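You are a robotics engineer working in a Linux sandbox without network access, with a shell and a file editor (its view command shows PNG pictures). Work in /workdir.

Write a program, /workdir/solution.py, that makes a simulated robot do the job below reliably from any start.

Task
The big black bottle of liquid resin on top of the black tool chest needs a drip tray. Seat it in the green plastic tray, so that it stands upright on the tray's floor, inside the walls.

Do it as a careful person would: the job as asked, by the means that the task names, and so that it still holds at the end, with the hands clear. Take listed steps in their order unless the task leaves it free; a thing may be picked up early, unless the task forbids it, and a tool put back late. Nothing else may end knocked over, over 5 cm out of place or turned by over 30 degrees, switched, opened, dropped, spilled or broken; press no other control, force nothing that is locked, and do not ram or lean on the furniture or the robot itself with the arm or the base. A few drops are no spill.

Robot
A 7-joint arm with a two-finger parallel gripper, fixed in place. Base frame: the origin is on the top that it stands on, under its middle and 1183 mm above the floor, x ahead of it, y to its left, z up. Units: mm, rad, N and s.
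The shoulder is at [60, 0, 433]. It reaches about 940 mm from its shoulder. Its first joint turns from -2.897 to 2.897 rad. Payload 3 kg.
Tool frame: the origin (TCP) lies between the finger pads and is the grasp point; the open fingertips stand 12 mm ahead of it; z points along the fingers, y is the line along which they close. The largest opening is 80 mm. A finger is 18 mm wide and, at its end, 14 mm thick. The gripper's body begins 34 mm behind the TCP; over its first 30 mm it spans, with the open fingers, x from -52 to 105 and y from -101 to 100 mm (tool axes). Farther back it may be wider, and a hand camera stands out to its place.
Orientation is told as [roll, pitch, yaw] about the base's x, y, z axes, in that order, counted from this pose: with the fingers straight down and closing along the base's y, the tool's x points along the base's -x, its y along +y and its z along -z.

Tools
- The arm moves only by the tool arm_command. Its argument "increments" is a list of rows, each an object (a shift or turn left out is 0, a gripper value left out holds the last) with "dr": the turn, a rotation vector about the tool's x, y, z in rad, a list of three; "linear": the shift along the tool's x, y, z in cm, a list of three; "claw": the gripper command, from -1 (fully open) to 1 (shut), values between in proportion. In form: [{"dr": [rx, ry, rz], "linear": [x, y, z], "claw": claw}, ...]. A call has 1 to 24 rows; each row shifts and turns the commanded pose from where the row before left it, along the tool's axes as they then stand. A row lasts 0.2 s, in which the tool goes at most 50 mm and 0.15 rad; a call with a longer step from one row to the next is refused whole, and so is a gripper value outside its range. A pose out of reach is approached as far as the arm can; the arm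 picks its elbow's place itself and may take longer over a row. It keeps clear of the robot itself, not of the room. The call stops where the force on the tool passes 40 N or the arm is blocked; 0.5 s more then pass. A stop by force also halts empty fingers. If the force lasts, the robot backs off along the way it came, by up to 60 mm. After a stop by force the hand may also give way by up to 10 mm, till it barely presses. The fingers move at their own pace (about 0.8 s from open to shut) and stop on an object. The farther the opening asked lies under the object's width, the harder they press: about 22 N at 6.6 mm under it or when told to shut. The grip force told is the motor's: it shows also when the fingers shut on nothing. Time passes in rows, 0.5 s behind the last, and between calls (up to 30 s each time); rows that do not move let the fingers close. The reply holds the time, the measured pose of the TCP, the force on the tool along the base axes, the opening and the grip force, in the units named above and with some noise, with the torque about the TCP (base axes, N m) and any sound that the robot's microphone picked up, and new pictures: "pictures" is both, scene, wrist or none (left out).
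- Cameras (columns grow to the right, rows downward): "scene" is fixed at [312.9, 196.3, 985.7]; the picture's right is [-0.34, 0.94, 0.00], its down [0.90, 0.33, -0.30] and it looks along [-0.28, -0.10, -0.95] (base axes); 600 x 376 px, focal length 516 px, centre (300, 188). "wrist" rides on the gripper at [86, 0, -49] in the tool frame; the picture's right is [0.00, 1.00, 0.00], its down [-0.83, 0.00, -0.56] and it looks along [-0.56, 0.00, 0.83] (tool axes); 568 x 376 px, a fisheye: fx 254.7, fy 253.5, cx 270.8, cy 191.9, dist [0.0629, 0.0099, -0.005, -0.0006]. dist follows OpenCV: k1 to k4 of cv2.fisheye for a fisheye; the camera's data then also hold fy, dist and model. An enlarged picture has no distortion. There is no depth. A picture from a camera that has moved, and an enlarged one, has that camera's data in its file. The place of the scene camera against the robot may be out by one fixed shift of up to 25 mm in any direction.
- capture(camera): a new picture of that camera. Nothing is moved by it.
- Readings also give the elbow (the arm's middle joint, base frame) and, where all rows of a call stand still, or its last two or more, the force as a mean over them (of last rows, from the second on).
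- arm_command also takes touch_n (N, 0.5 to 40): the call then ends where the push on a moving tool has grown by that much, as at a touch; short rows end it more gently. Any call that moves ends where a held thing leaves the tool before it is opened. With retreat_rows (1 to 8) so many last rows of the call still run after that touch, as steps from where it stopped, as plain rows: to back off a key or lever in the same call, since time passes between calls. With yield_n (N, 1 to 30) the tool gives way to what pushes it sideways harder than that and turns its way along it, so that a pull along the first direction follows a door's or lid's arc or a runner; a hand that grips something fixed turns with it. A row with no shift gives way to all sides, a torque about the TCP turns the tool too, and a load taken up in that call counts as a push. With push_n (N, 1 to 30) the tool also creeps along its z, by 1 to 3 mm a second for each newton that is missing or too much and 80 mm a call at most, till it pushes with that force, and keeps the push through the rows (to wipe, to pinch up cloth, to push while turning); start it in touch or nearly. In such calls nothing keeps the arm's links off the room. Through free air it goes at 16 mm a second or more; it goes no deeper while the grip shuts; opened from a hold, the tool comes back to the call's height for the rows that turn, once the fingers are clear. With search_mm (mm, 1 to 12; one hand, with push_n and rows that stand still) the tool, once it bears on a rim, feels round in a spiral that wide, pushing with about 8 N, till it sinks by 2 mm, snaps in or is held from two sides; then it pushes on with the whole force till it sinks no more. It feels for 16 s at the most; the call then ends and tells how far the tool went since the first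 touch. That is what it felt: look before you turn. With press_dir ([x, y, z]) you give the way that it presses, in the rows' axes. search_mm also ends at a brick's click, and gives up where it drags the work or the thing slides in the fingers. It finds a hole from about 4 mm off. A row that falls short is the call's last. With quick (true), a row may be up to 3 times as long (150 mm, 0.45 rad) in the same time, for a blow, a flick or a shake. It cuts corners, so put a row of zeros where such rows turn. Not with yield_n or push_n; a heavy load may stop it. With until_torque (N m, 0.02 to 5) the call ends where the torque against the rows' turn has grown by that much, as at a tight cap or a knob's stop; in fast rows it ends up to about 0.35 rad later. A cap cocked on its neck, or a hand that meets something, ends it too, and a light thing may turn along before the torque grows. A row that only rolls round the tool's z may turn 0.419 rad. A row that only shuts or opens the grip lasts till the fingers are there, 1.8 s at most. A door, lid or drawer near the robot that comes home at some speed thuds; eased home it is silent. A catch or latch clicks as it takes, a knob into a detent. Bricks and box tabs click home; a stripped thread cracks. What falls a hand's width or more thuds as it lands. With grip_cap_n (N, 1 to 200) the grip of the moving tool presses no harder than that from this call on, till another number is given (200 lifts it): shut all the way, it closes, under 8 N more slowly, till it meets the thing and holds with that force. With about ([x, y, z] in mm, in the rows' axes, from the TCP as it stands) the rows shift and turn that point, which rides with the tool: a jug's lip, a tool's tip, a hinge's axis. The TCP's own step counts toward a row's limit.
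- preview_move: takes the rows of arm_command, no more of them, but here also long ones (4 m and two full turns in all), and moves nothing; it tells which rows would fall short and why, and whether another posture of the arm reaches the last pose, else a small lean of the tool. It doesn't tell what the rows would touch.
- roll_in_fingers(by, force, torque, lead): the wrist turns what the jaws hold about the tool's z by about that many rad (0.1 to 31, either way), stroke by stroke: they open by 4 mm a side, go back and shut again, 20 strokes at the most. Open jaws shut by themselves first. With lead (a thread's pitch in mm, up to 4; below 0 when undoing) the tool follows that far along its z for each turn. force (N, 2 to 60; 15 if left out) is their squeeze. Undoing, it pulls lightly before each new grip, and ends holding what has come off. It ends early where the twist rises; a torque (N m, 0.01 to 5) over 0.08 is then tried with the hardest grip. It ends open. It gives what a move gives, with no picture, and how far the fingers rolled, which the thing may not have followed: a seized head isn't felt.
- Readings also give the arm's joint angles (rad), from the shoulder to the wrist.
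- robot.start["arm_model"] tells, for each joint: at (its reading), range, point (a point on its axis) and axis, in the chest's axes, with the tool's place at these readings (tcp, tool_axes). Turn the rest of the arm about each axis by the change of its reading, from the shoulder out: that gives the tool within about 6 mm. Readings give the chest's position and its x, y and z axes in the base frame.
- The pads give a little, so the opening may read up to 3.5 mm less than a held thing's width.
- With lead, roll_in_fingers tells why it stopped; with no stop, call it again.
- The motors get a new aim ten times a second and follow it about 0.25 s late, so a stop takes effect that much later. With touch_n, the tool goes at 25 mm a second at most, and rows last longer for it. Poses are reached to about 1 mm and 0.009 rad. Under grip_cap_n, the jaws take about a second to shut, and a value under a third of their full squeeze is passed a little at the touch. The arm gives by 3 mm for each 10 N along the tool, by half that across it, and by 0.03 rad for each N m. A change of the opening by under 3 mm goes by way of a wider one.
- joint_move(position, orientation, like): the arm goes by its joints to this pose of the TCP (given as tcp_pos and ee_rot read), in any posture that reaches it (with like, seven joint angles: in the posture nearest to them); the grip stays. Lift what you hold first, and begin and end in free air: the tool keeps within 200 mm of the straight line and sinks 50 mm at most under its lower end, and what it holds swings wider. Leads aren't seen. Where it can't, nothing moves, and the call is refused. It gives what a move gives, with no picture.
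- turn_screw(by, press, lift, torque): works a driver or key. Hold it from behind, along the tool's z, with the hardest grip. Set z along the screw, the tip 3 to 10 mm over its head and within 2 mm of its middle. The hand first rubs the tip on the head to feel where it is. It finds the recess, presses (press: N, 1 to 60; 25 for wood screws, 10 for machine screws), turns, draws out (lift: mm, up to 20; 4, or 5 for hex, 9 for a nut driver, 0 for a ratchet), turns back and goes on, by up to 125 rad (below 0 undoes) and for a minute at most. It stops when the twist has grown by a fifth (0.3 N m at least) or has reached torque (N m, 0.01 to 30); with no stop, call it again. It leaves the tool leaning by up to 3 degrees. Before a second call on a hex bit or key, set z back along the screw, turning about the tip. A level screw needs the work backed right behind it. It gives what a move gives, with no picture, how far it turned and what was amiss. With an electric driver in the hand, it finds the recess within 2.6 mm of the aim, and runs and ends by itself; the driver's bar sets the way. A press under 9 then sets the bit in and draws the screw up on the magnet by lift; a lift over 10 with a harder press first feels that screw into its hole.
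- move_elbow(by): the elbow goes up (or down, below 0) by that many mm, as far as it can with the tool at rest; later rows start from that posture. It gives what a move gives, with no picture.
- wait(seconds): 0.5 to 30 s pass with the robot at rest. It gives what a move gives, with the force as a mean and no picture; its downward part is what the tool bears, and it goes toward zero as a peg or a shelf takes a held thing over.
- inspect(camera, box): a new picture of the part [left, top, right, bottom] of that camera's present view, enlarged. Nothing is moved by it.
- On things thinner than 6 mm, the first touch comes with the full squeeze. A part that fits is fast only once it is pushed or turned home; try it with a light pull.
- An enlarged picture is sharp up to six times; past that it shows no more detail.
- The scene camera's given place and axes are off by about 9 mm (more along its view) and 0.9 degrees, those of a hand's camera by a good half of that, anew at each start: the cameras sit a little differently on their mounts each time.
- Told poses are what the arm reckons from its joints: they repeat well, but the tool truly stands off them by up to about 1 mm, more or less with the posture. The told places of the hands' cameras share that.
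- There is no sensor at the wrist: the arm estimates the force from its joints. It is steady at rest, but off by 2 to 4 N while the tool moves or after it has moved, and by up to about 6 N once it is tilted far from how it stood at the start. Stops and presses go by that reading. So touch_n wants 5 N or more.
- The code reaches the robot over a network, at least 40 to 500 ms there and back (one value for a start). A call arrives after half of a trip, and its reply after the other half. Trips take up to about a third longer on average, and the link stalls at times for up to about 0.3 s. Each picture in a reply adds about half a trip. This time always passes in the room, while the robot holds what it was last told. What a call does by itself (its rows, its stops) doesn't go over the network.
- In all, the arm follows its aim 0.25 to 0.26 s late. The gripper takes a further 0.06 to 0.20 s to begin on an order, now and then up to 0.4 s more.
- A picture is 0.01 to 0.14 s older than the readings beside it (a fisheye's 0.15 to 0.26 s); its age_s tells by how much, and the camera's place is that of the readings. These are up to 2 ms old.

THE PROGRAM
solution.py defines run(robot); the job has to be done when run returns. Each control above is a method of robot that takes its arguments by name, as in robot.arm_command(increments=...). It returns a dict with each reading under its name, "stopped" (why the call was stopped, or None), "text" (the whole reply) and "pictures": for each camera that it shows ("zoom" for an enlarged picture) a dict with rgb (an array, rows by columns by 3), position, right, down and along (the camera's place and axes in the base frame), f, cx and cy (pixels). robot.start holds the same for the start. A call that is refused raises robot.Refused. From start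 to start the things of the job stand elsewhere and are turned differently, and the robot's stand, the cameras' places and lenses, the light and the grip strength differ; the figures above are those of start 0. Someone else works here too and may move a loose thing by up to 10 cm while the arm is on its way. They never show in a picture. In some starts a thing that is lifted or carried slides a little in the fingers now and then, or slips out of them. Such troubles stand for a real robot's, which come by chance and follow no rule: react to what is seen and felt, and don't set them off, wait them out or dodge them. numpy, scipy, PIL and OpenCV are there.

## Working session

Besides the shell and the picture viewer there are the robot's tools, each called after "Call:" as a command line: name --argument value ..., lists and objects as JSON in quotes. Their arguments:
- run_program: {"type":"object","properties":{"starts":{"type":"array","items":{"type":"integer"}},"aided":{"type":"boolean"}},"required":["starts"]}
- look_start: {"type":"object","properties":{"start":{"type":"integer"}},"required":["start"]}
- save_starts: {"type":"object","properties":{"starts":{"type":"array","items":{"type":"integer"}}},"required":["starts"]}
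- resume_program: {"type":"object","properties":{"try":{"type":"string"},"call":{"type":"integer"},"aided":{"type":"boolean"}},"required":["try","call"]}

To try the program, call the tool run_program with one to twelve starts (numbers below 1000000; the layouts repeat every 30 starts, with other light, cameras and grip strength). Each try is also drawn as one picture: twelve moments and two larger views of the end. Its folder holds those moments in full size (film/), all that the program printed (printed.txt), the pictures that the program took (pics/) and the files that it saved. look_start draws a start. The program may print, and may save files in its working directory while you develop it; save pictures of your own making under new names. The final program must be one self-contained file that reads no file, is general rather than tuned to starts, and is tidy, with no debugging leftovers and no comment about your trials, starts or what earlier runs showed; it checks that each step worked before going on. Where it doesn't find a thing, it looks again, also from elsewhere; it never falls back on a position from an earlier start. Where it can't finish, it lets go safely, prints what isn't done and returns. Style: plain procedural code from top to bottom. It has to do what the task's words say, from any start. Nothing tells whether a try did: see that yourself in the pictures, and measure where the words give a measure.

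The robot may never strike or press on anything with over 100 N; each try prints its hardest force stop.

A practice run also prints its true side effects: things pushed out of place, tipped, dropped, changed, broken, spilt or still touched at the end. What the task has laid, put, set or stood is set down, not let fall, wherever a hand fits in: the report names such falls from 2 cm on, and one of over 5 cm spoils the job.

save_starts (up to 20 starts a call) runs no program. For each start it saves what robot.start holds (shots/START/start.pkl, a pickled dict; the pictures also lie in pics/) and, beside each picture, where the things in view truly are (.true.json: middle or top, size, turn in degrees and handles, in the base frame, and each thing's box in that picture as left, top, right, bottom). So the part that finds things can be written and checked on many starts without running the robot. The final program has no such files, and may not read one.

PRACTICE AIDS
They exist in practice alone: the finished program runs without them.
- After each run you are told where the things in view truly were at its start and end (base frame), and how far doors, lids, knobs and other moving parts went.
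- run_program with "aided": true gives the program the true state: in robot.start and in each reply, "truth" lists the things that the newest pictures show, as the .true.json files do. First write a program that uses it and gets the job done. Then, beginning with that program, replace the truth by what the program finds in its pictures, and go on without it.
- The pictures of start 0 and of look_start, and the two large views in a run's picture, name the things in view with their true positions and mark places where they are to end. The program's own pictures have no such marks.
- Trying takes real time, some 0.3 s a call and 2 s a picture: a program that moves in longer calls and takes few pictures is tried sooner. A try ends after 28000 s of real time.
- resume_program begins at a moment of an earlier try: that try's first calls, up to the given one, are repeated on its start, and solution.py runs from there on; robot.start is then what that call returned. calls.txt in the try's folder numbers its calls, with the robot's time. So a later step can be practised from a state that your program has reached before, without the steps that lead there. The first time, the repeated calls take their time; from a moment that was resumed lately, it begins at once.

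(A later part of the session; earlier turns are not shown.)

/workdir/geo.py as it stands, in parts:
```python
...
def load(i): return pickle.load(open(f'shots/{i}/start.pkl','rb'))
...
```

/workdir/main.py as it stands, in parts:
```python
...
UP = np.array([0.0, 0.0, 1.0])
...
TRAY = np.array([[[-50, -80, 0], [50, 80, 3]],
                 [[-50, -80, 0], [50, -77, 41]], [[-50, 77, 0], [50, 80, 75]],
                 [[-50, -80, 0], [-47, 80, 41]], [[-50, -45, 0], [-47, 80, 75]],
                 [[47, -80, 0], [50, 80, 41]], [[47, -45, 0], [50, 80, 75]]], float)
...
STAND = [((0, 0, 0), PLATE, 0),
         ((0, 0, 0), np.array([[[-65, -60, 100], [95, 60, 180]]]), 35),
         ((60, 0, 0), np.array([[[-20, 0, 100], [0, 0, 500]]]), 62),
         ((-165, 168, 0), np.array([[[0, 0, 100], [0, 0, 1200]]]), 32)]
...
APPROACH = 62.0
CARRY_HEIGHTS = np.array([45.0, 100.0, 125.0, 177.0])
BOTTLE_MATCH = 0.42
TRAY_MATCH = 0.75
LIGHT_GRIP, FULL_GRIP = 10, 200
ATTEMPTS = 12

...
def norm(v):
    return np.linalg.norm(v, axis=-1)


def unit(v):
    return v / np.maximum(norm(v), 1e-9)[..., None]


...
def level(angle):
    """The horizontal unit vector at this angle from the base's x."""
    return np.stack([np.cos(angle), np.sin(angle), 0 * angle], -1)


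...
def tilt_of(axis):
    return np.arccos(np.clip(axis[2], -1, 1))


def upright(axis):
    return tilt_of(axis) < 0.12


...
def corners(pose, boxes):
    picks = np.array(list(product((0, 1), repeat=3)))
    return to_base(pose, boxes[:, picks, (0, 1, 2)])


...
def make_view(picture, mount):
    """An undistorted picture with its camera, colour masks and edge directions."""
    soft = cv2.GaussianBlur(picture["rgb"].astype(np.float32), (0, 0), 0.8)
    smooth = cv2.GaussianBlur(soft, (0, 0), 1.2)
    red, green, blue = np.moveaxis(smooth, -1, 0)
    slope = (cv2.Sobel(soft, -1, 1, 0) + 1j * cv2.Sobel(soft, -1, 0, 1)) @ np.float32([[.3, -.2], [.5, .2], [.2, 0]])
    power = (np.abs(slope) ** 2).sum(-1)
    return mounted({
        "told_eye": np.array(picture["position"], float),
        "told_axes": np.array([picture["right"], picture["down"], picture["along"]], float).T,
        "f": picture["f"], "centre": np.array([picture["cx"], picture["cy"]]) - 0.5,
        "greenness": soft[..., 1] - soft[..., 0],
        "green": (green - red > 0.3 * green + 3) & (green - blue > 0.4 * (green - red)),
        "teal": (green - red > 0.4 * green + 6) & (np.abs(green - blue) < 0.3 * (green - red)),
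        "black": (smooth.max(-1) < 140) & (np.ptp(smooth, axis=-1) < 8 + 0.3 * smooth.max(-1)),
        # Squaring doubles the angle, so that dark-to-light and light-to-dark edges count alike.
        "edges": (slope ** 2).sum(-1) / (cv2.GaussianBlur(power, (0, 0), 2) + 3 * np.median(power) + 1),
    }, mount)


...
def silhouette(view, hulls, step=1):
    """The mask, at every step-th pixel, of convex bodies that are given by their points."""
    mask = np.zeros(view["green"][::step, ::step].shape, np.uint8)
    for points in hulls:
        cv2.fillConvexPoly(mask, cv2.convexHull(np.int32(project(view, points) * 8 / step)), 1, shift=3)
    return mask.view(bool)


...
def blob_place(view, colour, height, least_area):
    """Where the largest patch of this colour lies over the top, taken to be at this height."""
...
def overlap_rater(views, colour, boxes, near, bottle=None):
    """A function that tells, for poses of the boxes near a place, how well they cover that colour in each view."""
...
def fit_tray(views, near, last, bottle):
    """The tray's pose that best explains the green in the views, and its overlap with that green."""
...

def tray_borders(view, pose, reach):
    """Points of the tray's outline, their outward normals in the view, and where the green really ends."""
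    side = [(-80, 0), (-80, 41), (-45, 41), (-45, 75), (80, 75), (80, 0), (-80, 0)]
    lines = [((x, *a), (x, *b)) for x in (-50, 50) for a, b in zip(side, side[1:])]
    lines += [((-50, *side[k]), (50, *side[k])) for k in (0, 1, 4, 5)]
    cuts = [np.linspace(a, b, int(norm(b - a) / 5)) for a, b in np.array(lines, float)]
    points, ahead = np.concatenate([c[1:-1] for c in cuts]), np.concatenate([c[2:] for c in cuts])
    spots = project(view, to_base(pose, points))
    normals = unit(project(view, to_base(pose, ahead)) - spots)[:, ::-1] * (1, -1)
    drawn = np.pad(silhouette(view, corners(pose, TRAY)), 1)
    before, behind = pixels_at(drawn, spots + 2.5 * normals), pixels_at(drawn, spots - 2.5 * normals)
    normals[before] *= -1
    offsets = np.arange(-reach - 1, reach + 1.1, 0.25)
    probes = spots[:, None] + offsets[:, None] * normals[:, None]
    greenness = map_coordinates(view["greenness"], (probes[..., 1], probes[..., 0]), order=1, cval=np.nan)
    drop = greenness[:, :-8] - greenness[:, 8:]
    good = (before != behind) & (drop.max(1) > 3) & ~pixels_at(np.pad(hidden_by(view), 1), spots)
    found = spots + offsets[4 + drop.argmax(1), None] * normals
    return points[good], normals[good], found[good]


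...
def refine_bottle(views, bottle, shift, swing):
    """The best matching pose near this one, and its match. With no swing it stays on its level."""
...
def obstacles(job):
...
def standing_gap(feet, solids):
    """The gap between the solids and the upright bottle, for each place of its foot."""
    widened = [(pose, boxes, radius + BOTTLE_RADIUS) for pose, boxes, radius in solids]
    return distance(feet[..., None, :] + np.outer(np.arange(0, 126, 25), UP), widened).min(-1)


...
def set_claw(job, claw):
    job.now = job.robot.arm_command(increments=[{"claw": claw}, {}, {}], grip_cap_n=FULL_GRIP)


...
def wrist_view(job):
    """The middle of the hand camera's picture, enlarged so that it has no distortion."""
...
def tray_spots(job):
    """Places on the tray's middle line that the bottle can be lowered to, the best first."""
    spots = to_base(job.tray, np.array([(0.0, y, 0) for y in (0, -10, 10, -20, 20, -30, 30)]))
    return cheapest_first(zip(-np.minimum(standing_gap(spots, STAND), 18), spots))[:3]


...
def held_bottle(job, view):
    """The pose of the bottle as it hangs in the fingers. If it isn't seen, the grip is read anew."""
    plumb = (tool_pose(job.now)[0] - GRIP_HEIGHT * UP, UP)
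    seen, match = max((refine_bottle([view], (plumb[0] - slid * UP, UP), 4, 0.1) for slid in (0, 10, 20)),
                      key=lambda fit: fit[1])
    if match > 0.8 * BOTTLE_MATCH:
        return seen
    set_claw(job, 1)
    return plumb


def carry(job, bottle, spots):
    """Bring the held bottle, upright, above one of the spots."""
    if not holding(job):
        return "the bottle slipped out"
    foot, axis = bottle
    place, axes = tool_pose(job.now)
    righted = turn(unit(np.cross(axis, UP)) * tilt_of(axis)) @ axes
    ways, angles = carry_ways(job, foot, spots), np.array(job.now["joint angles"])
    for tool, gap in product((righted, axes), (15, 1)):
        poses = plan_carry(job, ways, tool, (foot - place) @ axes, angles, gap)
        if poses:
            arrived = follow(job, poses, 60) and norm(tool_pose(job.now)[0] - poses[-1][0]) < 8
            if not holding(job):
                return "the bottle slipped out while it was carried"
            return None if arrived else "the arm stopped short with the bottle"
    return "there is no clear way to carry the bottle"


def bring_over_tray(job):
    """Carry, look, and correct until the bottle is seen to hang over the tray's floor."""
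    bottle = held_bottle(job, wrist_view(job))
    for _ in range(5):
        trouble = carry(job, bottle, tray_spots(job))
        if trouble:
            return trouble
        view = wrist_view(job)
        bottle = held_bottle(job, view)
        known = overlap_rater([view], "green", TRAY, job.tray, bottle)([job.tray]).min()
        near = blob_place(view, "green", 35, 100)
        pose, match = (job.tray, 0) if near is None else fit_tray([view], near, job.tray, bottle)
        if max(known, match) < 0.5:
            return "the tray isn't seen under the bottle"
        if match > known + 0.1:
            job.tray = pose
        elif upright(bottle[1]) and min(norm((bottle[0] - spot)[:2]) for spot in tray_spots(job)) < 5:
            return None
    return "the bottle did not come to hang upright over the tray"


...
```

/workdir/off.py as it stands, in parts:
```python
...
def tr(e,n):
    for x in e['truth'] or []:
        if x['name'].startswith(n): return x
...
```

```bash
cd /workdir && for d in runs/01[34]*; do grep "^held_bottle\|truth" $d/trace.txt | grep -B1 "^held_bottle" | grep -v "^--" | sed -E "s/, \('parts.*//; s/held_bottle  view[0-9]+//" | paste - - | sed "s|^|${d#runs/} |" | cut -c1-150; done
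```

```text
013_start30   truth [('resin', [298.0, 28.0, 133.0], 135.0, 0)	 -> ([298.87  30.29  47.49],[ 0. -0.  1.]) [0.2s]
013_start30   truth [('resin', [137.0, 289.0, 184.0], -157.0, 1)	 -> ([139.64 291.19  98.3 ],[-0.03 -0.    1.  ]) [0.2s]
013_start30   truth [('resin', [134.0, 289.0, 185.0], -156.0, 1)	 -> ([132.   290.78  99.95],[ 0.01 -0.    1.  ]) [0.2s]
013_start31   truth [('resin', [237.0, 155.0, 133.0], 70.0, 0)	 -> ([238.16 156.44  44.91],[-0. -0.  1.]) [0.2s]
013_start31   truth [('resin', [337.0, 354.0, 188.0], 80.0, 0)	 -> ([338.4  354.51  99.7 ],[-0.  0.  1.]) [0.2s]
013_start32   truth [('resin', [79.0, -224.0, 106.0], -155.0, 1)	 -> ([  76.54 -222.83   20.26],[0.03 0.   1.  ]) [0.2s]
013_start32   truth [('resin', [288.0, -142.0, 186.0], -108.0, 1)	 -> ([ 291.19 -138.34   99.13],[-0.03 -0.02  1.  ]) [0.2s]
013_start32   truth [('resin', [287.0, -144.0, 186.0], -109.0, 1)	 -> ([ 286.48 -145.17   99.81],[0.01 0.02 1.  ]) [0.2s]
013_start33   truth [('resin', [84.0, -240.0, 132.0], 135.0, 0)	 -> ([  85.41 -241.07   44.67],[-0.02  0.01  1.  ]) [0.2s]
013_start33   truth [('resin', [318.0, -140.0, 133.0], -168.0, 0)	 -> ([ 319.04 -142.57   45.34],[-0.01  0.    1.  ]) [0.2s]
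013_start33   truth [('resin', [479.0, -35.0, 187.0], -144.0, 1)	 -> ([475.65 -34.95  99.8 ],[ 0.04 -0.    1.  ]) [0.2s]
013_start33   truth [('resin', [482.0, -35.0, 188.0], -144.0, 1)	 -> ([485.73 -38.28 100.6 ],[-0.03  0.01  1.  ]) [0.2s]
013_start33   truth [('resin', [481.0, -33.0, 187.0], -144.0, 1)	 -> ([482.8  -35.94  99.92],[-0.01  0.    1.  ]) [0.2s]
013_start34   truth [('resin', [25.0, -177.0, 133.0], -87.0, 0)	 -> ([  23.02 -176.47   47.28],[0.   0.01 1.  ]) [0.2s]
013_start34   truth [('resin', [170.0, -185.0, 187.0], -44.0, 0)	 -> ([ 167.62 -186.74  101.16],[-0.01  0.01  1.  ]) [0.2s]
013_start35   truth [('resin', [85.0, -209.0, 132.0], -128.0, 0)	 -> ([  83.93 -207.38   44.09],[ 0.01 -0.01  1.  ]) [0.2s]
013_start35   truth [('resin', [223.0, 281.0, 215.0], 15.0, 1)	 -> ([222.19 279.38 127.  ],[ 0.01 -0.01  1.  ]) [0.2s]
013_start36   truth [('resin', [282.0, -179.0, 132.0], -144.0, 0)	 -> ([ 282.79 -179.77   44.85],[-0. -0.  1.]) [0.2s]
013_start36   truth [('resin', [340.0, 41.0, 188.0], -97.0, 0)	 -> ([338.31  39.09  99.88],[0.03 0.01 1.  ]) [0.2s]
013_start37   truth [('resin', [243.0, 44.0, 133.0], 15.0, 0)	 -> ([244.48  44.79  46.12],[-0.01  0.    1.  ]) [0.2s]
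013_start37   truth [('resin', [518.0, 134.0, 187.0], 16.0, 1)	 -> ([515.38 135.68  99.85],[ 0.02 -0.    1.  ]) [0.2s]
013_start39   truth [('resin', [190.0, -128.0, 133.0], -159.0, 0)	 -> ([ 192.47 -127.01   46.97],[-0.01 -0.01  1.  ]) [0.2s]
013_start39   truth [('resin', [511.0, 113.0, 186.0], -101.0, 1)	 -> ([510.71 112.32  98.67],[0.01 0.01 1.  ]) [0.2s]
013_start45   truth [('resin', [-263.0, 23.0, 133.0], 111.0, 0)	 -> ([-264.03   23.26   45.94],[-0.   -0.01  1.  ]) [0.2s]
013_start45   truth [('resin', [357.0, 212.0, 261.0], -30.0, 0)	 -> ([358.8  214.86 174.98],[-0.   -0.01  1.  ]) [0.2s]
013_start52   truth [('resin', [17.0, -354.0, 133.0], -82.0, 0)	 -> ([  18.1  -355.15   47.54],[-0.01  0.    1.  ]) [0.2s]
013_start52   truth [('resin', [203.0, -148.0, 184.0], -31.0, 1)	 -> ([ 202.12 -150.6    98.85],[0.   0.01 1.  ]) [0.2s]
013_start59   truth [('resin', [288.0, 89.0, 133.0], 67.0, 1)	 -> ([287.22  89.3   47.42],[-0.02  0.02  1.  ]) [0.2s]
013_start59   truth [('resin', [204.0, 285.0, 185.0], 112.0, 2)	 -> ([199.72 285.14  99.38],[ 0.02 -0.01  1.  ]) [0.2s]
014_start38   truth [('resin', [205.0, 70.0, 133.0], 130.0, 0)	 -> ([202.23  71.57  46.06],[ 0.   -0.02  1.  ]) [0.2s]
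014_start38   truth [('resin', [373.0, 404.0, 186.0], 156.0, 1)	 -> ([369.   400.84  97.71],[0.01 0.02 1.  ]) [0.2s]
014_start40   truth [('resin', [62.0, -250.0, 133.0], -155.0, 0)	 -> ([  61.68 -250.82   44.29],[-0.01 -0.    1.  ]) [0.2s]
014_start40   truth [('resin', [49.0, -556.0, 188.0], -156.0, 0)	 -> ([  47.89 -556.82   99.4 ],[ 0. -0.  1.]) [0.2s]
014_start41   truth [('resin', [260.0, -11.0, 133.0], 9.0, 0)	 -> ([260.35 -11.79  45.5 ],[-0.  0.  1.]) [0.2s]
014_start41   truth [('resin', [390.0, 309.0, 189.0], 55.0, 0)	 -> ([389.52 310.61 101.96],[ 0.   -0.01  1.  ]) [0.2s]
014_start42   truth [('resin', [0.0, -309.0, 133.0], -159.0, 0)	 -> ([   0.13 -310.93   44.41],[0.   0.01 1.  ]) [0.2s]
014_start42   truth [('resin', [252.0, -358.0, 188.0], -119.0, 1)	 -> ([ 252.18 -358.74  100.3 ],[-0.  0.  1.]) [0.2s]
014_start43   truth [('resin', [-2.0, -186.0, 133.0], -72.0, 0)	 -> ([  -3.19 -185.96   44.49],[ 0. -0.  1.]) [0.2s]
014_start43   truth [('resin', [59.0, -466.0, 188.0], -53.0, 0)	 -> ([  59.4  -465.92  100.67],[-0.   -0.01  1.  ]) [0.2s]
014_start44   truth [('resin', [253.0, 121.0, 133.0], 120.0, 0)	 -> ([251.89 122.06  44.97],[-0.   -0.01  1.  ]) [0.2s]
014_start44   truth [('resin', [230.0, 167.0, 133.0], 126.0, 0)	 -> ([231.13 167.34  44.66],[-0.01 -0.    1.  ]) [0.2s]
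014_start44   truth [('resin', [111.0, 381.0, 187.0], 164.0, 1)	 -> ([110.87 380.72  99.42],[-0.  0.  1.]) [0.2s]
014_start46   truth [('resin', [-3.0, -229.0, 132.0], -77.0, 0)	 -> ([  -3.68 -229.55   46.93],[0.01 0.01 1.  ]) [0.2s]
014_start46   truth [('resin', [119.0, -388.0, 186.0], -53.0, 0)	 -> ([ 118.67 -388.45  100.16],[0.01 0.   1.  ]) [0.2s]
014_start47   truth [('resin', [233.0, 247.0, 132.0], -149.0, 0)	 -> ([234.6  248.17  45.21],[-0. -0.  1.]) [0.2s]
014_start47   truth [('resin', [148.0, 464.0, 187.0], -125.0, 0)	 -> ([149.05 461.48 100.16],[0.   0.02 1.  ]) [0.2s]
014_start48   truth [('resin', [49.0, -291.0, 132.0], 40.0, 0)	 -> ([  49.17 -290.32   44.7 ],[-0.01  0.    1.  ]) [0.2s]
014_start48   truth [('resin', [314.0, -375.0, 189.0], 77.0, 1)	 -> ([ 312.79 -374.79  101.6 ],[0. 0. 1.]) [0.2s]
014_start49   truth [('resin', [313.0, 62.0, 133.0], 111.0, 0)	 -> ([312.97  62.51  46.08],[-0.01 -0.01  1.  ]) [0.2s]
014_start49   truth [('resin', [341.0, 351.0, 187.0], 148.0, 1)	 -> ([340.34 349.66 100.98],[-0.  0.  1.]) [0.2s]
014_start50   truth [('resin', [324.0, -40.0, 133.0], 62.0, 0)	 -> ([323.5  -40.6   45.02],[-0.01 -0.    1.  ]) [0.2s]
014_start50   truth [('resin', [216.0, 206.0, 188.0], 127.0, 1)	 -> ([214.23 204.9   99.72],[0.01 0.   1.  ]) [0.2s]
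014_start51   truth [('resin', [328.0, 184.0, 132.0], 57.0, 0)	 -> ([326.98 182.76  45.61],[0.01 0.01 1.  ]) [0.2s]
014_start51   truth [('resin', [212.0, 328.0, 187.0], 88.0, 0)	 -> ([211.09 327.06 100.84],[ 0. -0.  1.]) [0.2s]
```

```bash
cd /workdir && sed -i 's/(green - red > 0.3 \* green + 3)/(green - red > 0.22 * green + 3)/' main.py && cat > t3.py <<'E'
from off import *
from multiprocessing import Pool
def one(d):
    out=[]
    try: log=pickle.load(open(d+'/log.pkl','rb'))
    except Exception: return out
    T=None
    for i,e in enumerate(log):
        t=tr(e,'parts')
        if t: T=np.r_[t['centre'][:2],np.radians(t['yaw'])]
        if 'bring_over_tray' in e['stack'] and 'wrist_view' in e['stack'] and T is not None and tr(e,'resin'):
            v=make_view(e['pic'],e['mount']);c=np.array(tr(e,'resin')['centre']);b=(c-88*UP,UP)
            known=overlap_rater([v],'green',TRAY,T,b)([T]).min()
            near=blob_place(v,'green',35,100)
            pose,m=(T,0) if near is None else fit_tray([v],near,T,b)
            stray=v['green']&~silhouette(v,corners(T,TRAY+[[-4],[4]]))
            out.append('%s %d dist %.0f known %.2f match %.2f err %.0f green %d stray %d'%(d,i,norm(c[:2]-T[:2]),known,m,norm(pose[:2]-T[:2]),v['green'].sum(),stray.sum()))
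    return out
if __name__=='__main__':
  with Pool(2) as p:
    for o in p.imap(one,sorted(glob.glob('runs/00[78]*')+glob.glob('runs/01[34]*'))): print('\n'.join(o))
E
OMP_NUM_THREADS=1 python3 t3.py > /tmp/r.txt; wc -l /tmp/r.txt; awk '$8-$6>0.04 || $14>30 || $6<0.8' /tmp/r.txt
```

```text
94 /tmp/r.txt
runs/007_start0 9 dist 315 known 0.69 match 0.77 err 5 green 5780 stray 23
runs/007_start0 10 dist 4 known 0.89 match 0.96 err 6 green 11037 stray 203
runs/007_start1 9 dist 223 known 0.42 match 0.44 err 3 green 4358 stray 1
runs/007_start1 10 dist 3 known 0.82 match 0.99 err 6 green 10966 stray 19
runs/007_start15 9 dist 653 known 0.00 match 0.00 err 0 green 0 stray 0
runs/007_start15 10 dist 4 known 0.89 match 0.96 err 7 green 10276 stray 53
runs/007_start15 11 dist 1 known 0.86 match 0.95 err 4 green 9864 stray 17
runs/007_start22 9 dist 270 known 0.89 match 0.96 err 20 green 24569 stray 0
runs/007_start22 10 dist 12 known 0.87 match 0.93 err 4 green 10347 stray 74
runs/007_start4 16 dist 154 known 0.86 match 0.95 err 8 green 18882 stray 0
runs/007_start4 17 dist 21 known 0.86 match 0.96 err 5 green 5789 stray 0
runs/007_start8 16 dist 371 known 0.00 match 0.00 err 0 green 0 stray 0
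runs/007_start8 24 dist 259 known 0.35 match 0.42 err 14 green 4939 stray 215
runs/007_start8 25 dist 1 known 0.89 match 0.96 err 3 green 14053 stray 0
runs/008_start12 9 dist 257 known 0.94 match 0.99 err 4 green 12265 stray 8
runs/008_start14 11 dist 298 known 0.95 match 0.99 err 3 green 10579 stray 0
runs/008_start14 12 dist 1 known 0.93 match 0.98 err 2 green 9718 stray 0
runs/008_start16 9 dist 201 known 0.77 match 0.79 err 21 green 15627 stray 0
runs/008_start18 30 dist 1 known 0.95 match 0.99 err 2 green 14769 stray 0
runs/008_start21 11 dist 183 known 0.98 match 0.99 err 1 green 26921 stray 1111
runs/008_start21 12 dist 2 known 0.95 match 0.99 err 1 green 18330 stray 0
runs/008_start3 15 dist 439 known 0.00 match 0.00 err 0 green 0 stray 0
runs/008_start5 9 dist 512 known 0.00 match 0.00 err 0 green 0 stray 0
runs/008_start6 9 dist 228 known 0.91 match 0.97 err 5 green 23219 stray 40
runs/008_start6 24 dist 232 known 0.90 match 0.97 err 5 green 22530 stray 55
runs/008_start9 13 dist 403 known 0.44 match 0.00 err 0 green 64 stray 0
runs/008_start9 14 dist 6 known 0.92 match 0.97 err 1 green 4522 stray 0
runs/013_start30 8 dist 309 known 0.64 match 0.69 err 6 green 4437 stray 0
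runs/013_start31 8 dist 223 known 0.22 match 0.68 err 92 green 5837 stray 0
runs/013_start33 8 dist 445 known 0.00 match 0.00 err 0 green 0 stray 0
runs/013_start35 8 dist 512 known 0.00 match 0.00 err 0 green 0 stray 0
runs/013_start35 9 dist 3 known 0.90 match 0.97 err 4 green 7188 stray 0
runs/013_start37 8 dist 288 known 0.00 match 0.00 err 0 green 0 stray 0
runs/013_start37 9 dist 1 known 0.95 match 0.99 err 2 green 5543 stray 0
runs/013_start39 8 dist 403 known 0.00 match 0.00 err 0 green 0 stray 0
runs/013_start45 8 dist 651 known 0.00 match 0.00 err 0 green 0 stray 0
runs/014_start38 8 dist 371 known 0.00 match 0.00 err 0 green 0 stray 0
runs/014_start38 9 dist 4 known 0.89 match 0.96 err 2 green 3696 stray 0
runs/014_start41 8 dist 346 known 0.83 match 0.97 err 2 green 958 stray 0
runs/014_start41 9 dist 1 known 0.95 match 0.99 err 2 green 7054 stray 9
runs/014_start43 8 dist 289 known 0.15 match 0.42 err 123 green 813 stray 0
runs/014_start46 8 dist 201 known 0.73 match 0.86 err 33 green 24961 stray 0
runs/014_start47 9 dist 2 known 0.94 match 0.98 err 1 green 10658 stray 0
runs/014_start48 9 dist 1 known 0.95 match 0.99 err 2 green 14299 stray 0
runs/014_start49 8 dist 289 known 0.85 match 0.89 err 2 green 10359 stray 0
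runs/014_start50 15 dist 2 known 0.90 match 0.98 err 2 green 8353 stray 0
runs/014_start51 8 dist 185 known 0.98 match 0.99 err 1 green 28184 stray 1210
runs/014_start51 9 dist 0 known 0.95 match 0.99 err 1 green 19269 stray 0
```

```bash
cd /workdir && for d in runs/01[34]*; do echo $d $(sed '/^take_hold/q' $d/trace.txt | grep -o "('resin', [^)]*)" | uniq); done | awk 'NF>7'; python3 - <<'E'
s=open('main.py').read()
def rep(a,b,n=1):
    global s
    assert s.count(a)==n,(a,s.count(a))
    s=s.replace(a,b)
rep("CARRY_HEIGHTS = np.array([45.0, 100.0, 125.0, 177.0])","CARRY_HEIGHTS = np.array([40.0, 106.0, 131.0, 181.0])")
rep('''def tray_borders(''','''def note_tray(job, view, bottle):
    """How well the view shows the tray. Its pose is corrected only if there is green where it wasn't before."""
    known = overlap_rater([view], "green", TRAY, job.tray, bottle)([job.tray]).min()
    near = blob_place(view, "green", 35, 100)
    pose, match = (job.tray, 0) if near is None else fit_tray([view], near, job.tray, bottle)
    gained = silhouette(view, corners(pose, TRAY)) & ~silhouette(view, corners(job.tray, TRAY + [[-3], [3]]))
    if match < known + 0.1 or gained[view["green"]].mean() < 0.02:
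        return known
    job.tray = pose
    return match


def tray_borders(''')
rep('''    seen, match = max((refine_bottle([view], (plumb[0] - slid * UP, UP), 4, 0.1) for slid in (0, 10, 20)),
                      key=lambda fit: fit[1])
    if match > 0.8 * BOTTLE_MATCH:
        return seen
    set_claw(job, 1)
    return plumb
''','''    fits = [refine_bottle([view], (plumb[0] - slid * UP, UP), 4, 0.1) for slid in (0, 12, 24)]
    (foot, axis), match = max(fits, key=lambda fit: fit[1])
    if match < 0.8 * BOTTLE_MATCH:
        set_claw(job, 1)
        return plumb
    # From above, a slight lean can hardly be told from none, so only half of it is believed.
    believed = unit(axis + UP) if tilt_of(axis) < 0.06 else axis
    return foot + 120 * (axis - believed), believed
''')
rep('''def carry(job, bottle, spots):
    """Bring the held bottle, upright, above one of the spots."""''','''def carry(job, bottle, spots, short_by=0):
    """Bring the held bottle, upright, above one of the spots, or that far short of it."""''')
rep('''        if poses:
            arrived =''','''        if poses:
            poses = [pose for pose in poses if norm((pose[0] - poses[-1][0])[:2]) >= short_by]
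            arrived =''')
a=s.index('    bottle = held_bottle(job, wrist_view(job))\n    for _ in range(5):');b=s.index('    return "the bottle did not come to hang upright')
s=s[:a]+'''    for _ in range(8):
        view = wrist_view(job)
        foot, axis = held_bottle(job, view)
        match = note_tray(job, view, (foot, axis))
        spots = tray_spots(job)
        to_go = min(norm((foot - spot)[:2]) for spot in spots)
        if to_go < 5 and upright(axis):
            return None if match > 0.5 else "the tray isn't seen under the bottle"
        trouble = carry(job, (foot, axis), spots, SIGHT if to_go > SIGHT + 70 else 0)
        if trouble:
            return trouble
'''+s[b:]
rep("BOTTLE_MATCH = 0.42\n","SIGHT = 210.0\nBOTTLE_MATCH = 0.42\n")
open('main.py','w').write(s)
E
cat > drill2.py <<'E'

# ======== development drill: make the program's belief about a thing wrong, as if someone had moved it
_pick = pick_up; _done = []
def pick_up(job, bottle):
    if _done: return _pick(job, bottle)
    _done.append(1)
    rnd = np.random.default_rng(int(abs(job.robot.start["pictures"]["scene"]["position"][0]) * 100))
    mode = rnd.choice(["tray", "tray", "bottle"])
    for _ in range(100):
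        d = level(rnd.uniform(0, 6.28)) * rnd.choice([12, 40, 70, 100, 100])
        if mode == "tray":
            t = job.tray + d + UP * rnd.uniform(-.3, .3)
            if standing_gap(t * (1, 1, 0), STAND) > 10 and standing_gap(bottle[0], [(t, TRAY, 0)]) > 10 and (job.paint is None or standing_gap(job.paint, [(t, TRAY, 0)]) > 10): job.tray = t; break
        elif standing_gap(bottle[0] + d, obstacles(job)) > 10: bottle = (bottle[0] + d, UP); break
    print("drill", mode, d)
    return _pick(job, bottle)
E
cat main.py harness.py drill2.py > solution.py; python3 plantest.py | cut -c1-120 | awk '{print $1, $NF}' | tr '\n' ' '
```

```text
0 0.2s 1 0.2s 2 0.1s 3 10 4 0.1s 5 40 6 0.2s 7 0.2s 8 106 9 40 10 106 11 106] 12 0.1 13 106 14 0.2s 15 13 131 0.5s 16 0.1s 17 0.1s 18 0.1s 19 0.1s 20 0.2s 21 0.1s 22 0.4s 23 0.1s 24 106 25 40 26 0.1s 27 0.1s 28 106 29 0.2s 
```

Call:
run_program --starts '[53,54,55,56,57,58,60,63,65,68,69,75]' --aided true

```text
start 53: the program ran to its end; ended at 69 s after 35 calls; force stops 0; side effects: none; picture: runs/015_start53/film.png
truly, at the start (base frame, mm): resin bottle middle [274.0, 79.0, 88.0], turned -78.0 degrees; parts bin middle [296.0, 348.0, 38.0], turned -51.0 degrees; acrylic paint bottle middle [436.0, 303.0, 75.0], turned 64.0 degrees
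truly, at the end (base frame, mm): resin bottle middle [296.0, 351.0, 90.0], turned -42.0 degrees; parts bin middle [296.0, 348.0, 38.0], turned -51.0 degrees; acrylic paint bottle middle [436.0, 303.0, 75.0], turned 64.0 degrees
truly, parts that move: tool chest sixth drawer slides from 0 (shut) to 360 (open) mm: 0 at the start, 0 to 0 on the way, 0 at the end
drill tray [-69.08 -11.31   0.  ]
The bottle stands in the tray.

start 54: the program ran to its end; ended at 263 s after 134 calls; force stops 0; side effects: none; picture: runs/015_start54/film.png
truly, at the start (base frame, mm): resin bottle middle [13.0, -243.0, 88.0], turned 103.0 degrees; parts bin middle [332.0, -218.0, 38.0], turned -47.0 degrees
truly, at the end (base frame, mm): resin bottle middle [332.0, -218.0, 90.0], turned 166.0 degrees; parts bin middle [332.0, -218.0, 38.0], turned -47.0 degrees; acrylic paint bottle middle [121.0, -449.0, 75.0], turned -26.0 degrees
truly, parts that move: tool chest sixth drawer slides from 0 (shut) to 360 (open) mm: 0 at the start, 0 to 0 on the way, 0 at the end
drill tray [ 31.19 -62.67   0.  ]
Setback: the bottle slipped out while it was lifted
Setback: the bottle slipped out while it was carried
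Setback: the bottle slipped out while it was lifted
Setback: the bottle slipped out while it was carried
Setback: the bottle slipped out while it was carried
The bottle stands in the tray.

start 55: the program ran to its end; ended at 99 s after 52 calls; force stops 0; side effects: none; picture: runs/015_start55/film.png
truly, at the start (base frame, mm): resin bottle middle [56.0, -226.0, 88.0], turned 110.0 degrees; parts bin middle [436.0, -170.0, 38.0], turned 150.0 degrees; acrylic paint bottle middle [323.0, -416.0, 75.0], turned -26.0 degrees
truly, at the end (base frame, mm): resin bottle middle [434.0, -172.0, 90.0], turned 176.0 degrees; parts bin middle [436.0, -170.0, 38.0], turned 150.0 degrees; acrylic paint bottle middle [323.0, -416.0, 75.0], turned -26.0 degrees
truly, parts that move: tool chest sixth drawer slides from 0 (shut) to 360 (open) mm: 0 at the start, 0 to 0 on the way, 0 at the end
drill bottle [-29.86 -26.61   0.  ]
Setback: things have moved
The bottle stands in the tray.

start 56: the program ran to its end; ended at 116 s after 50 calls; force stops 0; side effects: none; picture: runs/015_start56/film.png
truly, at the start (base frame, mm): resin bottle middle [286.0, 126.0, 88.0], turned -125.0 degrees; parts bin middle [364.0, 376.0, 38.0], turned -42.0 degrees; acrylic paint bottle middle [485.0, 298.0, 75.0], turned 64.0 degrees
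truly, at the end (base frame, mm): resin bottle middle [365.0, 375.0, 90.0], turned -103.0 degrees; parts bin middle [364.0, 376.0, 38.0], turned -42.0 degrees; acrylic paint bottle middle [485.0, 298.0, 75.0], turned 64.0 degrees
truly, parts that move: tool chest sixth drawer slides from 0 (shut) to 360 (open) mm: 0 at the start, 0 to 0 on the way, 0 at the end
drill bottle [-27.52 -29.03   0.  ]
Setback: things have moved
The bottle stands in the tray.

start 57: the program ran to its end; ended at 140 s after 65 calls; force stops 0; side effects: none; picture: runs/015_start57/film.png
truly, at the start (base frame, mm): resin bottle middle [232.0, 133.0, 88.0], turned -72.0 degrees; parts bin middle [316.0, 356.0, 38.0], turned -156.0 degrees
truly, at the end (base frame, mm): resin bottle middle [316.0, 356.0, 90.0], turned -44.0 degrees; parts bin middle [316.0, 356.0, 38.0], turned -156.0 degrees; acrylic paint bottle middle [378.0, 191.0, 75.0], turned 64.0 degrees
truly, parts that move: tool chest sixth drawer slides from 0 (shut) to 360 (open) mm: 0 at the start, 0 to 0 on the way, 0 at the end
drill bottle [-29.72 -95.48   0.  ]
Setback: things have moved
Setback: the bottle slipped out while it was carried
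The bottle stands in the tray.

start 58: the program ran to its end; ended at 76 s after 39 calls; force stops 0; side effects: none; picture: runs/015_start58/film.png
truly, at the start (base frame, mm): resin bottle middle [33.0, -182.0, 88.0], turned -81.0 degrees; parts bin middle [54.0, -479.0, 38.0], turned -55.0 degrees; acrylic paint bottle middle [-96.0, -573.0, 75.0], turned -71.0 degrees
truly, at the end (base frame, mm): resin bottle middle [55.0, -478.0, 90.0], turned -73.0 degrees; parts bin middle [54.0, -479.0, 38.0], turned -55.0 degrees; acrylic paint bottle middle [-96.0, -573.0, 75.0], turned -71.0 degrees
truly, parts that move: tool chest sixth drawer slides from 0 (shut) to 360 (open) mm: 0 at the start, 0 to 0 on the way, 0 at the end
drill tray [  4.74 -11.02   0.  ]
The bottle stands in the tray.

start 60: the program ran to its end; ended at 75 s after 39 calls; force stops 0; side effects: none; picture: runs/015_start60/film.png
truly, at the start (base frame, mm): resin bottle middle [300.0, 27.0, 88.0], turned 135.0 degrees; parts bin middle [134.0, 290.0, 38.0], turned 31.0 degrees
truly, at the end (base frame, mm): resin bottle middle [134.0, 290.0, 90.0], turned -156.0 degrees; parts bin middle [134.0, 290.0, 38.0], turned 31.0 degrees; acrylic paint bottle middle [455.0, 269.0, 75.0], turned 64.0 degrees
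truly, parts that move: tool chest sixth drawer slides from 0 (shut) to 360 (open) mm: 0 at the start, 0 to 0 on the way, 0 at the end
drill tray [-30.36  26.04   0.  ]
The bottle stands in the tray.

start 63: the program ran to its end; ended at 104 s after 53 calls; force stops 0; side effects: none; picture: runs/015_start63/film.png
truly, at the start (base frame, mm): resin bottle middle [85.0, -240.0, 88.0], turned 135.0 degrees; parts bin middle [480.0, -36.0, 38.0], turned 107.0 degrees; acrylic paint bottle middle [498.0, -232.0, 75.0], turned 19.0 degrees
truly, at the end (base frame, mm): resin bottle middle [481.0, -35.0, 90.0], turned -146.0 degrees; parts bin middle [480.0, -36.0, 38.0], turned 107.0 degrees; acrylic paint bottle middle [498.0, -232.0, 75.0], turned 19.0 degrees
truly, parts that move: tool chest sixth drawer slides from 0 (shut) to 360 (open) mm: 0 at the start, 0 to 0 on the way, 0 at the end
drill bottle [30.62 62.95  0.  ]
Setback: things have moved
The bottle stands in the tray.

start 65: the program ran to its end; ended at 125 s after 59 calls; force stops 0; side effects: none; picture: runs/015_start65/film.png
truly, at the start (base frame, mm): resin bottle middle [85.0, -209.0, 88.0], turned -128.0 degrees; parts bin middle [223.0, 284.0, 38.0], turned 138.0 degrees; acrylic paint bottle middle [409.0, 81.0, 75.0], turned 64.0 degrees
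truly, at the end (base frame, mm): resin bottle middle [221.0, 284.0, 90.0], turned 12.0 degrees; parts bin middle [223.0, 284.0, 38.0], turned 138.0 degrees; acrylic paint bottle middle [409.0, 81.0, 75.0], turned 64.0 degrees
truly, parts that move: tool chest sixth drawer slides from 0 (shut) to 360 (open) mm: 0 at the start, 0 to 0 on the way, 0 at the end
drill tray [-18.66 -35.38   0.  ]
Setback: the bottle slipped out while it was carried
The bottle stands in the tray.

start 68: the program ran to its end; ended at 89 s after 43 calls; force stops 0; side effects: none; picture: runs/015_start68/film.png
truly, at the start (base frame, mm): resin bottle middle [206.0, 70.0, 88.0], turned 130.0 degrees; parts bin middle [370.0, 402.0, 38.0], turned -132.0 degrees; acrylic paint bottle middle [465.0, 137.0, 75.0], turned 64.0 degrees
truly, at the end (base frame, mm): resin bottle middle [369.0, 403.0, 90.0], turned 155.0 degrees; parts bin middle [370.0, 402.0, 38.0], turned -132.0 degrees; acrylic paint bottle middle [465.0, 137.0, 75.0], turned 64.0 degrees
truly, parts that move: tool chest sixth drawer slides from 0 (shut) to 360 (open) mm: 0 at the start, 0 to 0 on the way, 0 at the end
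drill tray [99.74 -7.25  0.  ]
The bottle stands in the tray.

start 69: the program ran to its end; ended at 174 s after 79 calls; force stops 0; side effects: none; picture: runs/015_start69/film.png
truly, at the start (base frame, mm): resin bottle middle [191.0, -128.0, 88.0], turned -159.0 degrees; parts bin middle [512.0, 114.0, 38.0], turned -30.0 degrees
truly, at the end (base frame, mm): resin bottle middle [513.0, 112.0, 90.0], turned -98.0 degrees; parts bin middle [512.0, 114.0, 38.0], turned -30.0 degrees; acrylic paint bottle middle [473.0, -180.0, 75.0], turned 19.0 degrees
truly, parts that move: tool chest sixth drawer slides from 0 (shut) to 360 (open) mm: 0 at the start, 0 to 0 on the way, 0 at the end
drill tray [69.05 11.47  0.  ]
Setback: the bottle slipped out while it was lifted
Setback: the bottle slipped out while it was carried
The bottle stands in the tray.

start 75: the program ran to its end; ended at 145 s after 62 calls; force stops 0; side effects: none; picture: runs/015_start75/film.png
truly, at the start (base frame, mm): resin bottle middle [-264.0, 23.0, 88.0], turned 111.0 degrees; parts bin middle [361.0, 210.0, 38.0], turned -165.0 degrees
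truly, at the end (base frame, mm): resin bottle middle [362.0, 209.0, 90.0], turned -30.0 degrees; parts bin middle [361.0, 210.0, 38.0], turned -165.0 degrees; acrylic paint bottle middle [239.0, -82.0, 75.0], turned 19.0 degrees
truly, parts that move: tool chest sixth drawer slides from 0 (shut) to 360 (open) mm: 0 at the start, 0 to 0 on the way, 0 at the end
drill bottle [ -3.97 -11.32   0.  ]
Setback: things have moved
The bottle stands in the tray.
```

```bash
cd /workdir && sed -i 's/^ATTEMPTS = 12/ATTEMPTS = 20/' main.py && cp main.py main_v5.py && (cat main.py harness.py; echo '_SEED=0;_MODES=["rim","tip"];ATTEMPTS=9'; cat drill.py) > solution.py
```

```text
(no output)
```

Call:
run_program --starts '[13,25,28,29,62,64,66,72,74,76,78,82]' --aided true

```text
start 13: the program ran to its end; ended at 234 s after 102 calls; force stops 0; side effects: partsbin was pushed out of place; picture: runs/016_start13/film.png
truly, at the start (base frame, mm): resin bottle middle [-2.0, -186.0, 88.0], turned -72.0 degrees; parts bin middle [59.0, -468.0, 38.0], turned 170.0 degrees; acrylic paint bottle middle [-182.0, -404.0, 75.0], turned -71.0 degrees
truly, at the end (base frame, mm): resin bottle middle [49.0, -547.0, 90.0], turned -175.0 degrees; parts bin middle [47.0, -545.0, 37.0], turned -169.0 degrees; acrylic paint bottle middle [-182.0, -404.0, 75.0], turned -71.0 degrees
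truly, parts that move: tool chest sixth drawer slides from 0 (shut) to 360 (open) mm: 0 at the start, 0 to 0 on the way, 0 at the end
Setback: drill rim
Setback: the bottle doesn't stand in the tray yet
Setback: the bottle doesn't stand in the tray yet
The bottle stands in the tray.

start 25: the program ran to its end; ended at 105 s after 54 calls; force stops 0; side effects: none; picture: runs/016_start25/film.png
truly, at the start (base frame, mm): resin bottle middle [56.0, -226.0, 88.0], turned 110.0 degrees; parts bin middle [436.0, -170.0, 38.0], turned 150.0 degrees; acrylic paint bottle middle [323.0, -416.0, 75.0], turned -26.0 degrees
truly, at the end (base frame, mm): resin bottle middle [437.0, -172.0, 90.0], turned 177.0 degrees; parts bin middle [436.0, -170.0, 38.0], turned 150.0 degrees; acrylic paint bottle middle [323.0, -416.0, 75.0], turned -26.0 degrees
truly, parts that move: tool chest sixth drawer slides from 0 (shut) to 360 (open) mm: 0 at the start, 0 to 0 on the way, 0 at the end; tool chest fifth drawer slides from 0 (shut) to 360 (open) mm: 0 at the start, 0 to 0 on the way, 0 at the end
Setback: drill rim
The bottle stands in the tray.

start 28: the program ran to its end; ended at 174 s after 84 calls; force stops 0; side effects: none; picture: runs/016_start28/film.png
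truly, at the start (base frame, mm): resin bottle middle [33.0, -182.0, 88.0], turned -81.0 degrees; parts bin middle [54.0, -479.0, 38.0], turned -55.0 degrees; acrylic paint bottle middle [-96.0, -573.0, 75.0], turned -71.0 degrees
truly, at the end (base frame, mm): resin bottle middle [54.0, -479.0, 90.0], turned -71.0 degrees; parts bin middle [54.0, -479.0, 38.0], turned -55.0 degrees; acrylic paint bottle middle [-96.0, -573.0, 75.0], turned -71.0 degrees
truly, parts that move: tool chest sixth drawer slides from 0 (shut) to 360 (open) mm: 0 at the start, 0 to 0 on the way, 0 at the end
Setback: drill tip
Setback: the bottle doesn't stand in the tray yet
The bottle stands in the tray.

start 29: the program ran to its end; ended at 304 s after 120 calls; force stops 0; side effects: acrylic tipped; acrylic was pushed out of place; picture: runs/016_start29/film.png
truly, at the start (base frame, mm): resin bottle middle [289.0, 88.0, 88.0], turned 67.0 degrees; parts bin middle [201.0, 284.0, 38.0], turned -70.0 degrees; acrylic paint bottle middle [314.0, 198.0, 75.0], turned 64.0 degrees
truly, at the end (base frame, mm): resin bottle middle [318.0, 152.0, 36.0], turned 94.0 degrees; parts bin middle [201.0, 284.0, 38.0], turned -70.0 degrees; acrylic paint bottle middle [374.0, 274.0, 26.0], turned 142.0 degrees
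truly, parts that move: tool chest sixth drawer slides from 0 (shut) to 360 (open) mm: 0 at the start, 0 to 0 on the way, 0 at the end; tool chest fifth drawer slides from 0 (shut) to 360 (open) mm: 0 at the start, 0 to 0 on the way, 0 at the end
Setback: drill tip
Setback: the hand can't get at the fallen bottle
Setback: the hand can't get at the fallen bottle
Setback: the hand can't get at the fallen bottle
Setback: the hand can't get at the fallen bottle
Setback: the hand can't get at the fallen bottle
Setback: the hand can't get at the fallen bottle
Setback: the hand can't get at the fallen bottle
Setback: the hand can't get at the fallen bottle
Not done, the bottle is not seated in the tray: the hand can't get at the fallen bottle.

start 62: the program ran to its end; ended at 319 s after 110 calls; force stops 0; side effects: acrylic tipped; acrylic on the floor; acrylic was pushed out of place; picture: runs/016_start62/film.png
truly, at the start (base frame, mm): resin bottle middle [79.0, -225.0, 88.0], turned -154.0 degrees; parts bin middle [287.0, -143.0, 38.0], turned 52.0 degrees; acrylic paint bottle middle [134.0, -320.0, 75.0], turned -26.0 degrees
truly, at the end (base frame, mm): resin bottle middle [117.0, -251.0, 36.0], turned -65.0 degrees; parts bin middle [296.0, -132.0, 38.0], turned 47.0 degrees
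truly, parts that move: tool chest sixth drawer slides from 0 (shut) to 360 (open) mm: 0 at the start, 0 to 0 on the way, 0 at the end; tool chest fifth drawer slides from 0 (shut) to 360 (open) mm: 0 at the start, 0 to 0 on the way, 0 at the end
Setback: drill rim
Setback: the hand can't get at the fallen bottle
Setback: the hand can't get at the fallen bottle
Setback: the hand can't get at the fallen bottle
Setback: the hand can't get at the fallen bottle
Setback: the hand can't get at the fallen bottle
Setback: the hand can't get at the fallen bottle
Setback: the hand can't get at the fallen bottle
Setback: the hand can't get at the fallen bottle
Not done, the bottle is not seated in the tray: the hand can't get at the fallen bottle.

start 64: the program ran to its end; ended at 242 s after 97 calls; force stops 0; side effects: none; picture: runs/016_start64/film.png
truly, at the start (base frame, mm): resin bottle middle [26.0, -178.0, 88.0], turned -87.0 degrees; parts bin middle [178.0, -167.0, 38.0], turned 149.0 degrees
truly, at the end (base frame, mm): resin bottle middle [179.0, -181.0, 90.0], turned -68.0 degrees; parts bin middle [185.0, -170.0, 38.0], turned 153.0 degrees; acrylic paint bottle middle [-20.0, -485.0, 75.0], turned -70.0 degrees
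truly, parts that move: tool chest sixth drawer slides from 0 (shut) to 360 (open) mm: 0 at the start, 0 to 0 on the way, 0 at the end
Setback: drill rim
Setback: the bottle doesn't stand in the tray yet
The bottle stands in the tray.

start 66: the program ran to its end; ended at 136 s after 71 calls; force stops 0; side effects: partsbin on the floor; partsbin was pushed out of place; picture: runs/016_start66/film.png
truly, at the start (base frame, mm): resin bottle middle [282.0, -179.0, 88.0], turned -144.0 degrees; parts bin middle [341.0, 40.0, 38.0], turned 20.0 degrees; acrylic paint bottle middle [514.0, -232.0, 75.0], turned 19.0 degrees
truly, at the end (base frame, mm): resin bottle middle [490.0, -112.0, 36.0], turned 148.0 degrees
truly, parts that move: tool chest sixth drawer slides from 0 (shut) to 360 (open) mm: 0 at the start, 0 to 0 on the way, 0 at the end
Setback: the bottle slipped out while it was lifted
Not done, the bottle is not seated in the tray: the green tray wasn't found again.

start 72: the program ran to its end; ended at 171 s after 80 calls; force stops 0; side effects: none; picture: runs/016_start72/film.png
truly, at the start (base frame, mm): resin bottle middle [0.0, -310.0, 88.0], turned -159.0 degrees; parts bin middle [252.0, -358.0, 38.0], turned 127.0 degrees; acrylic paint bottle middle [215.0, -543.0, 75.0], turned -26.0 degrees
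truly, at the end (base frame, mm): resin bottle middle [251.0, -359.0, 90.0], turned -111.0 degrees; parts bin middle [252.0, -358.0, 38.0], turned 127.0 degrees; acrylic paint bottle middle [215.0, -543.0, 75.0], turned -26.0 degrees; tool chest sixth drawer middle [44.0, -299.0, -146.0], slid to 0.0 (shut 0.0, open 360.0)
truly, parts that move: tool chest sixth drawer slides from 0 (shut) to 360 (open) mm: 0 at the start, 0 to 0 on the way, 0 at the end
Setback: drill tip
Setback: the bottle doesn't stand in the tray yet
The bottle stands in the tray.

start 74: the program ran to its end; ended at 234 s after 99 calls; force stops 0; side effects: partsbin was pushed out of place; picture: runs/016_start74/film.png
truly, at the start (base frame, mm): resin bottle middle [253.0, 120.0, 88.0], turned 120.0 degrees; parts bin middle [110.0, 380.0, 38.0], turned -108.0 degrees
truly, at the end (base frame, mm): resin bottle middle [38.0, 436.0, 90.0], turned 173.0 degrees; parts bin middle [38.0, 438.0, 37.0], turned -114.0 degrees; acrylic paint bottle middle [352.0, 236.0, 75.0], turned 64.0 degrees
truly, parts that move: tool chest sixth drawer slides from 0 (shut) to 360 (open) mm: 0 at the start, 0 to 0 on the way, 0 at the end
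Setback: drill tip
Setback: the bottle doesn't stand in the tray yet
Setback: the bottle slipped out while it was carried
The bottle stands in the tray.

start 76: the program ran to its end; ended at 203 s after 98 calls; force stops 1, the hardest at 46 N; side effects: partsbin was pushed out of place; picture: runs/016_start76/film.png
truly, at the start (base frame, mm): resin bottle middle [-4.0, -229.0, 88.0], turned -77.0 degrees; parts bin middle [120.0, -388.0, 38.0], turned 157.0 degrees; acrylic paint bottle middle [213.0, -541.0, 75.0], turned -26.0 degrees
truly, at the end (base frame, mm): resin bottle middle [191.0, -434.0, 90.0], turned -14.0 degrees; parts bin middle [190.0, -434.0, 38.0], turned 178.0 degrees; acrylic paint bottle middle [213.0, -541.0, 75.0], turned -26.0 degrees
truly, parts that move: tool chest sixth drawer slides from 0 (shut) to 360 (open) mm: 0 at the start, 0 to 0 on the way, 0 at the end
Setback: drill tip
Setback: the bottle doesn't stand in the tray yet
Setback: the bottle slipped out while it was carried
The bottle stands in the tray.

start 78: the program ran to its end; ended at 233 s after 99 calls; force stops 0; side effects: none; picture: runs/016_start78/film.png
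truly, at the start (base frame, mm): resin bottle middle [50.0, -292.0, 88.0], turned 41.0 degrees; parts bin middle [314.0, -376.0, 38.0], turned 161.0 degrees; acrylic paint bottle middle [214.0, -596.0, 75.0], turned -26.0 degrees
truly, at the end (base frame, mm): resin bottle middle [287.0, -363.0, 90.0], turned 16.0 degrees; parts bin middle [286.0, -362.0, 38.0], turned 157.0 degrees; acrylic paint bottle middle [214.0, -596.0, 75.0], turned -26.0 degrees
truly, parts that move: tool chest sixth drawer slides from 0 (shut) to 360 (open) mm: 0 at the start, 0 to 0 on the way, 0 at the end
Setback: drill rim
Setback: the bottle doesn't stand in the tray yet
Setback: the bottle doesn't stand in the tray yet
The bottle stands in the tray.

start 82: the program ran to its end; ended at 207 s after 96 calls; force stops 0; side effects: none; picture: runs/016_start82/film.png
truly, at the start (base frame, mm): resin bottle middle [17.0, -355.0, 88.0], turned -82.0 degrees; parts bin middle [193.0, -149.0, 38.0], turned -86.0 degrees
truly, at the end (base frame, mm): resin bottle middle [206.0, -151.0, 90.0], turned -16.0 degrees; parts bin middle [193.0, -148.0, 38.0], turned -86.0 degrees; acrylic paint bottle middle [-132.0, -375.0, 75.0], turned -71.0 degrees
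Setback: drill rim
Setback: the fallen bottle did not come up
Setback: the bottle doesn't stand in the tray yet
The bottle stands in the tray.
```

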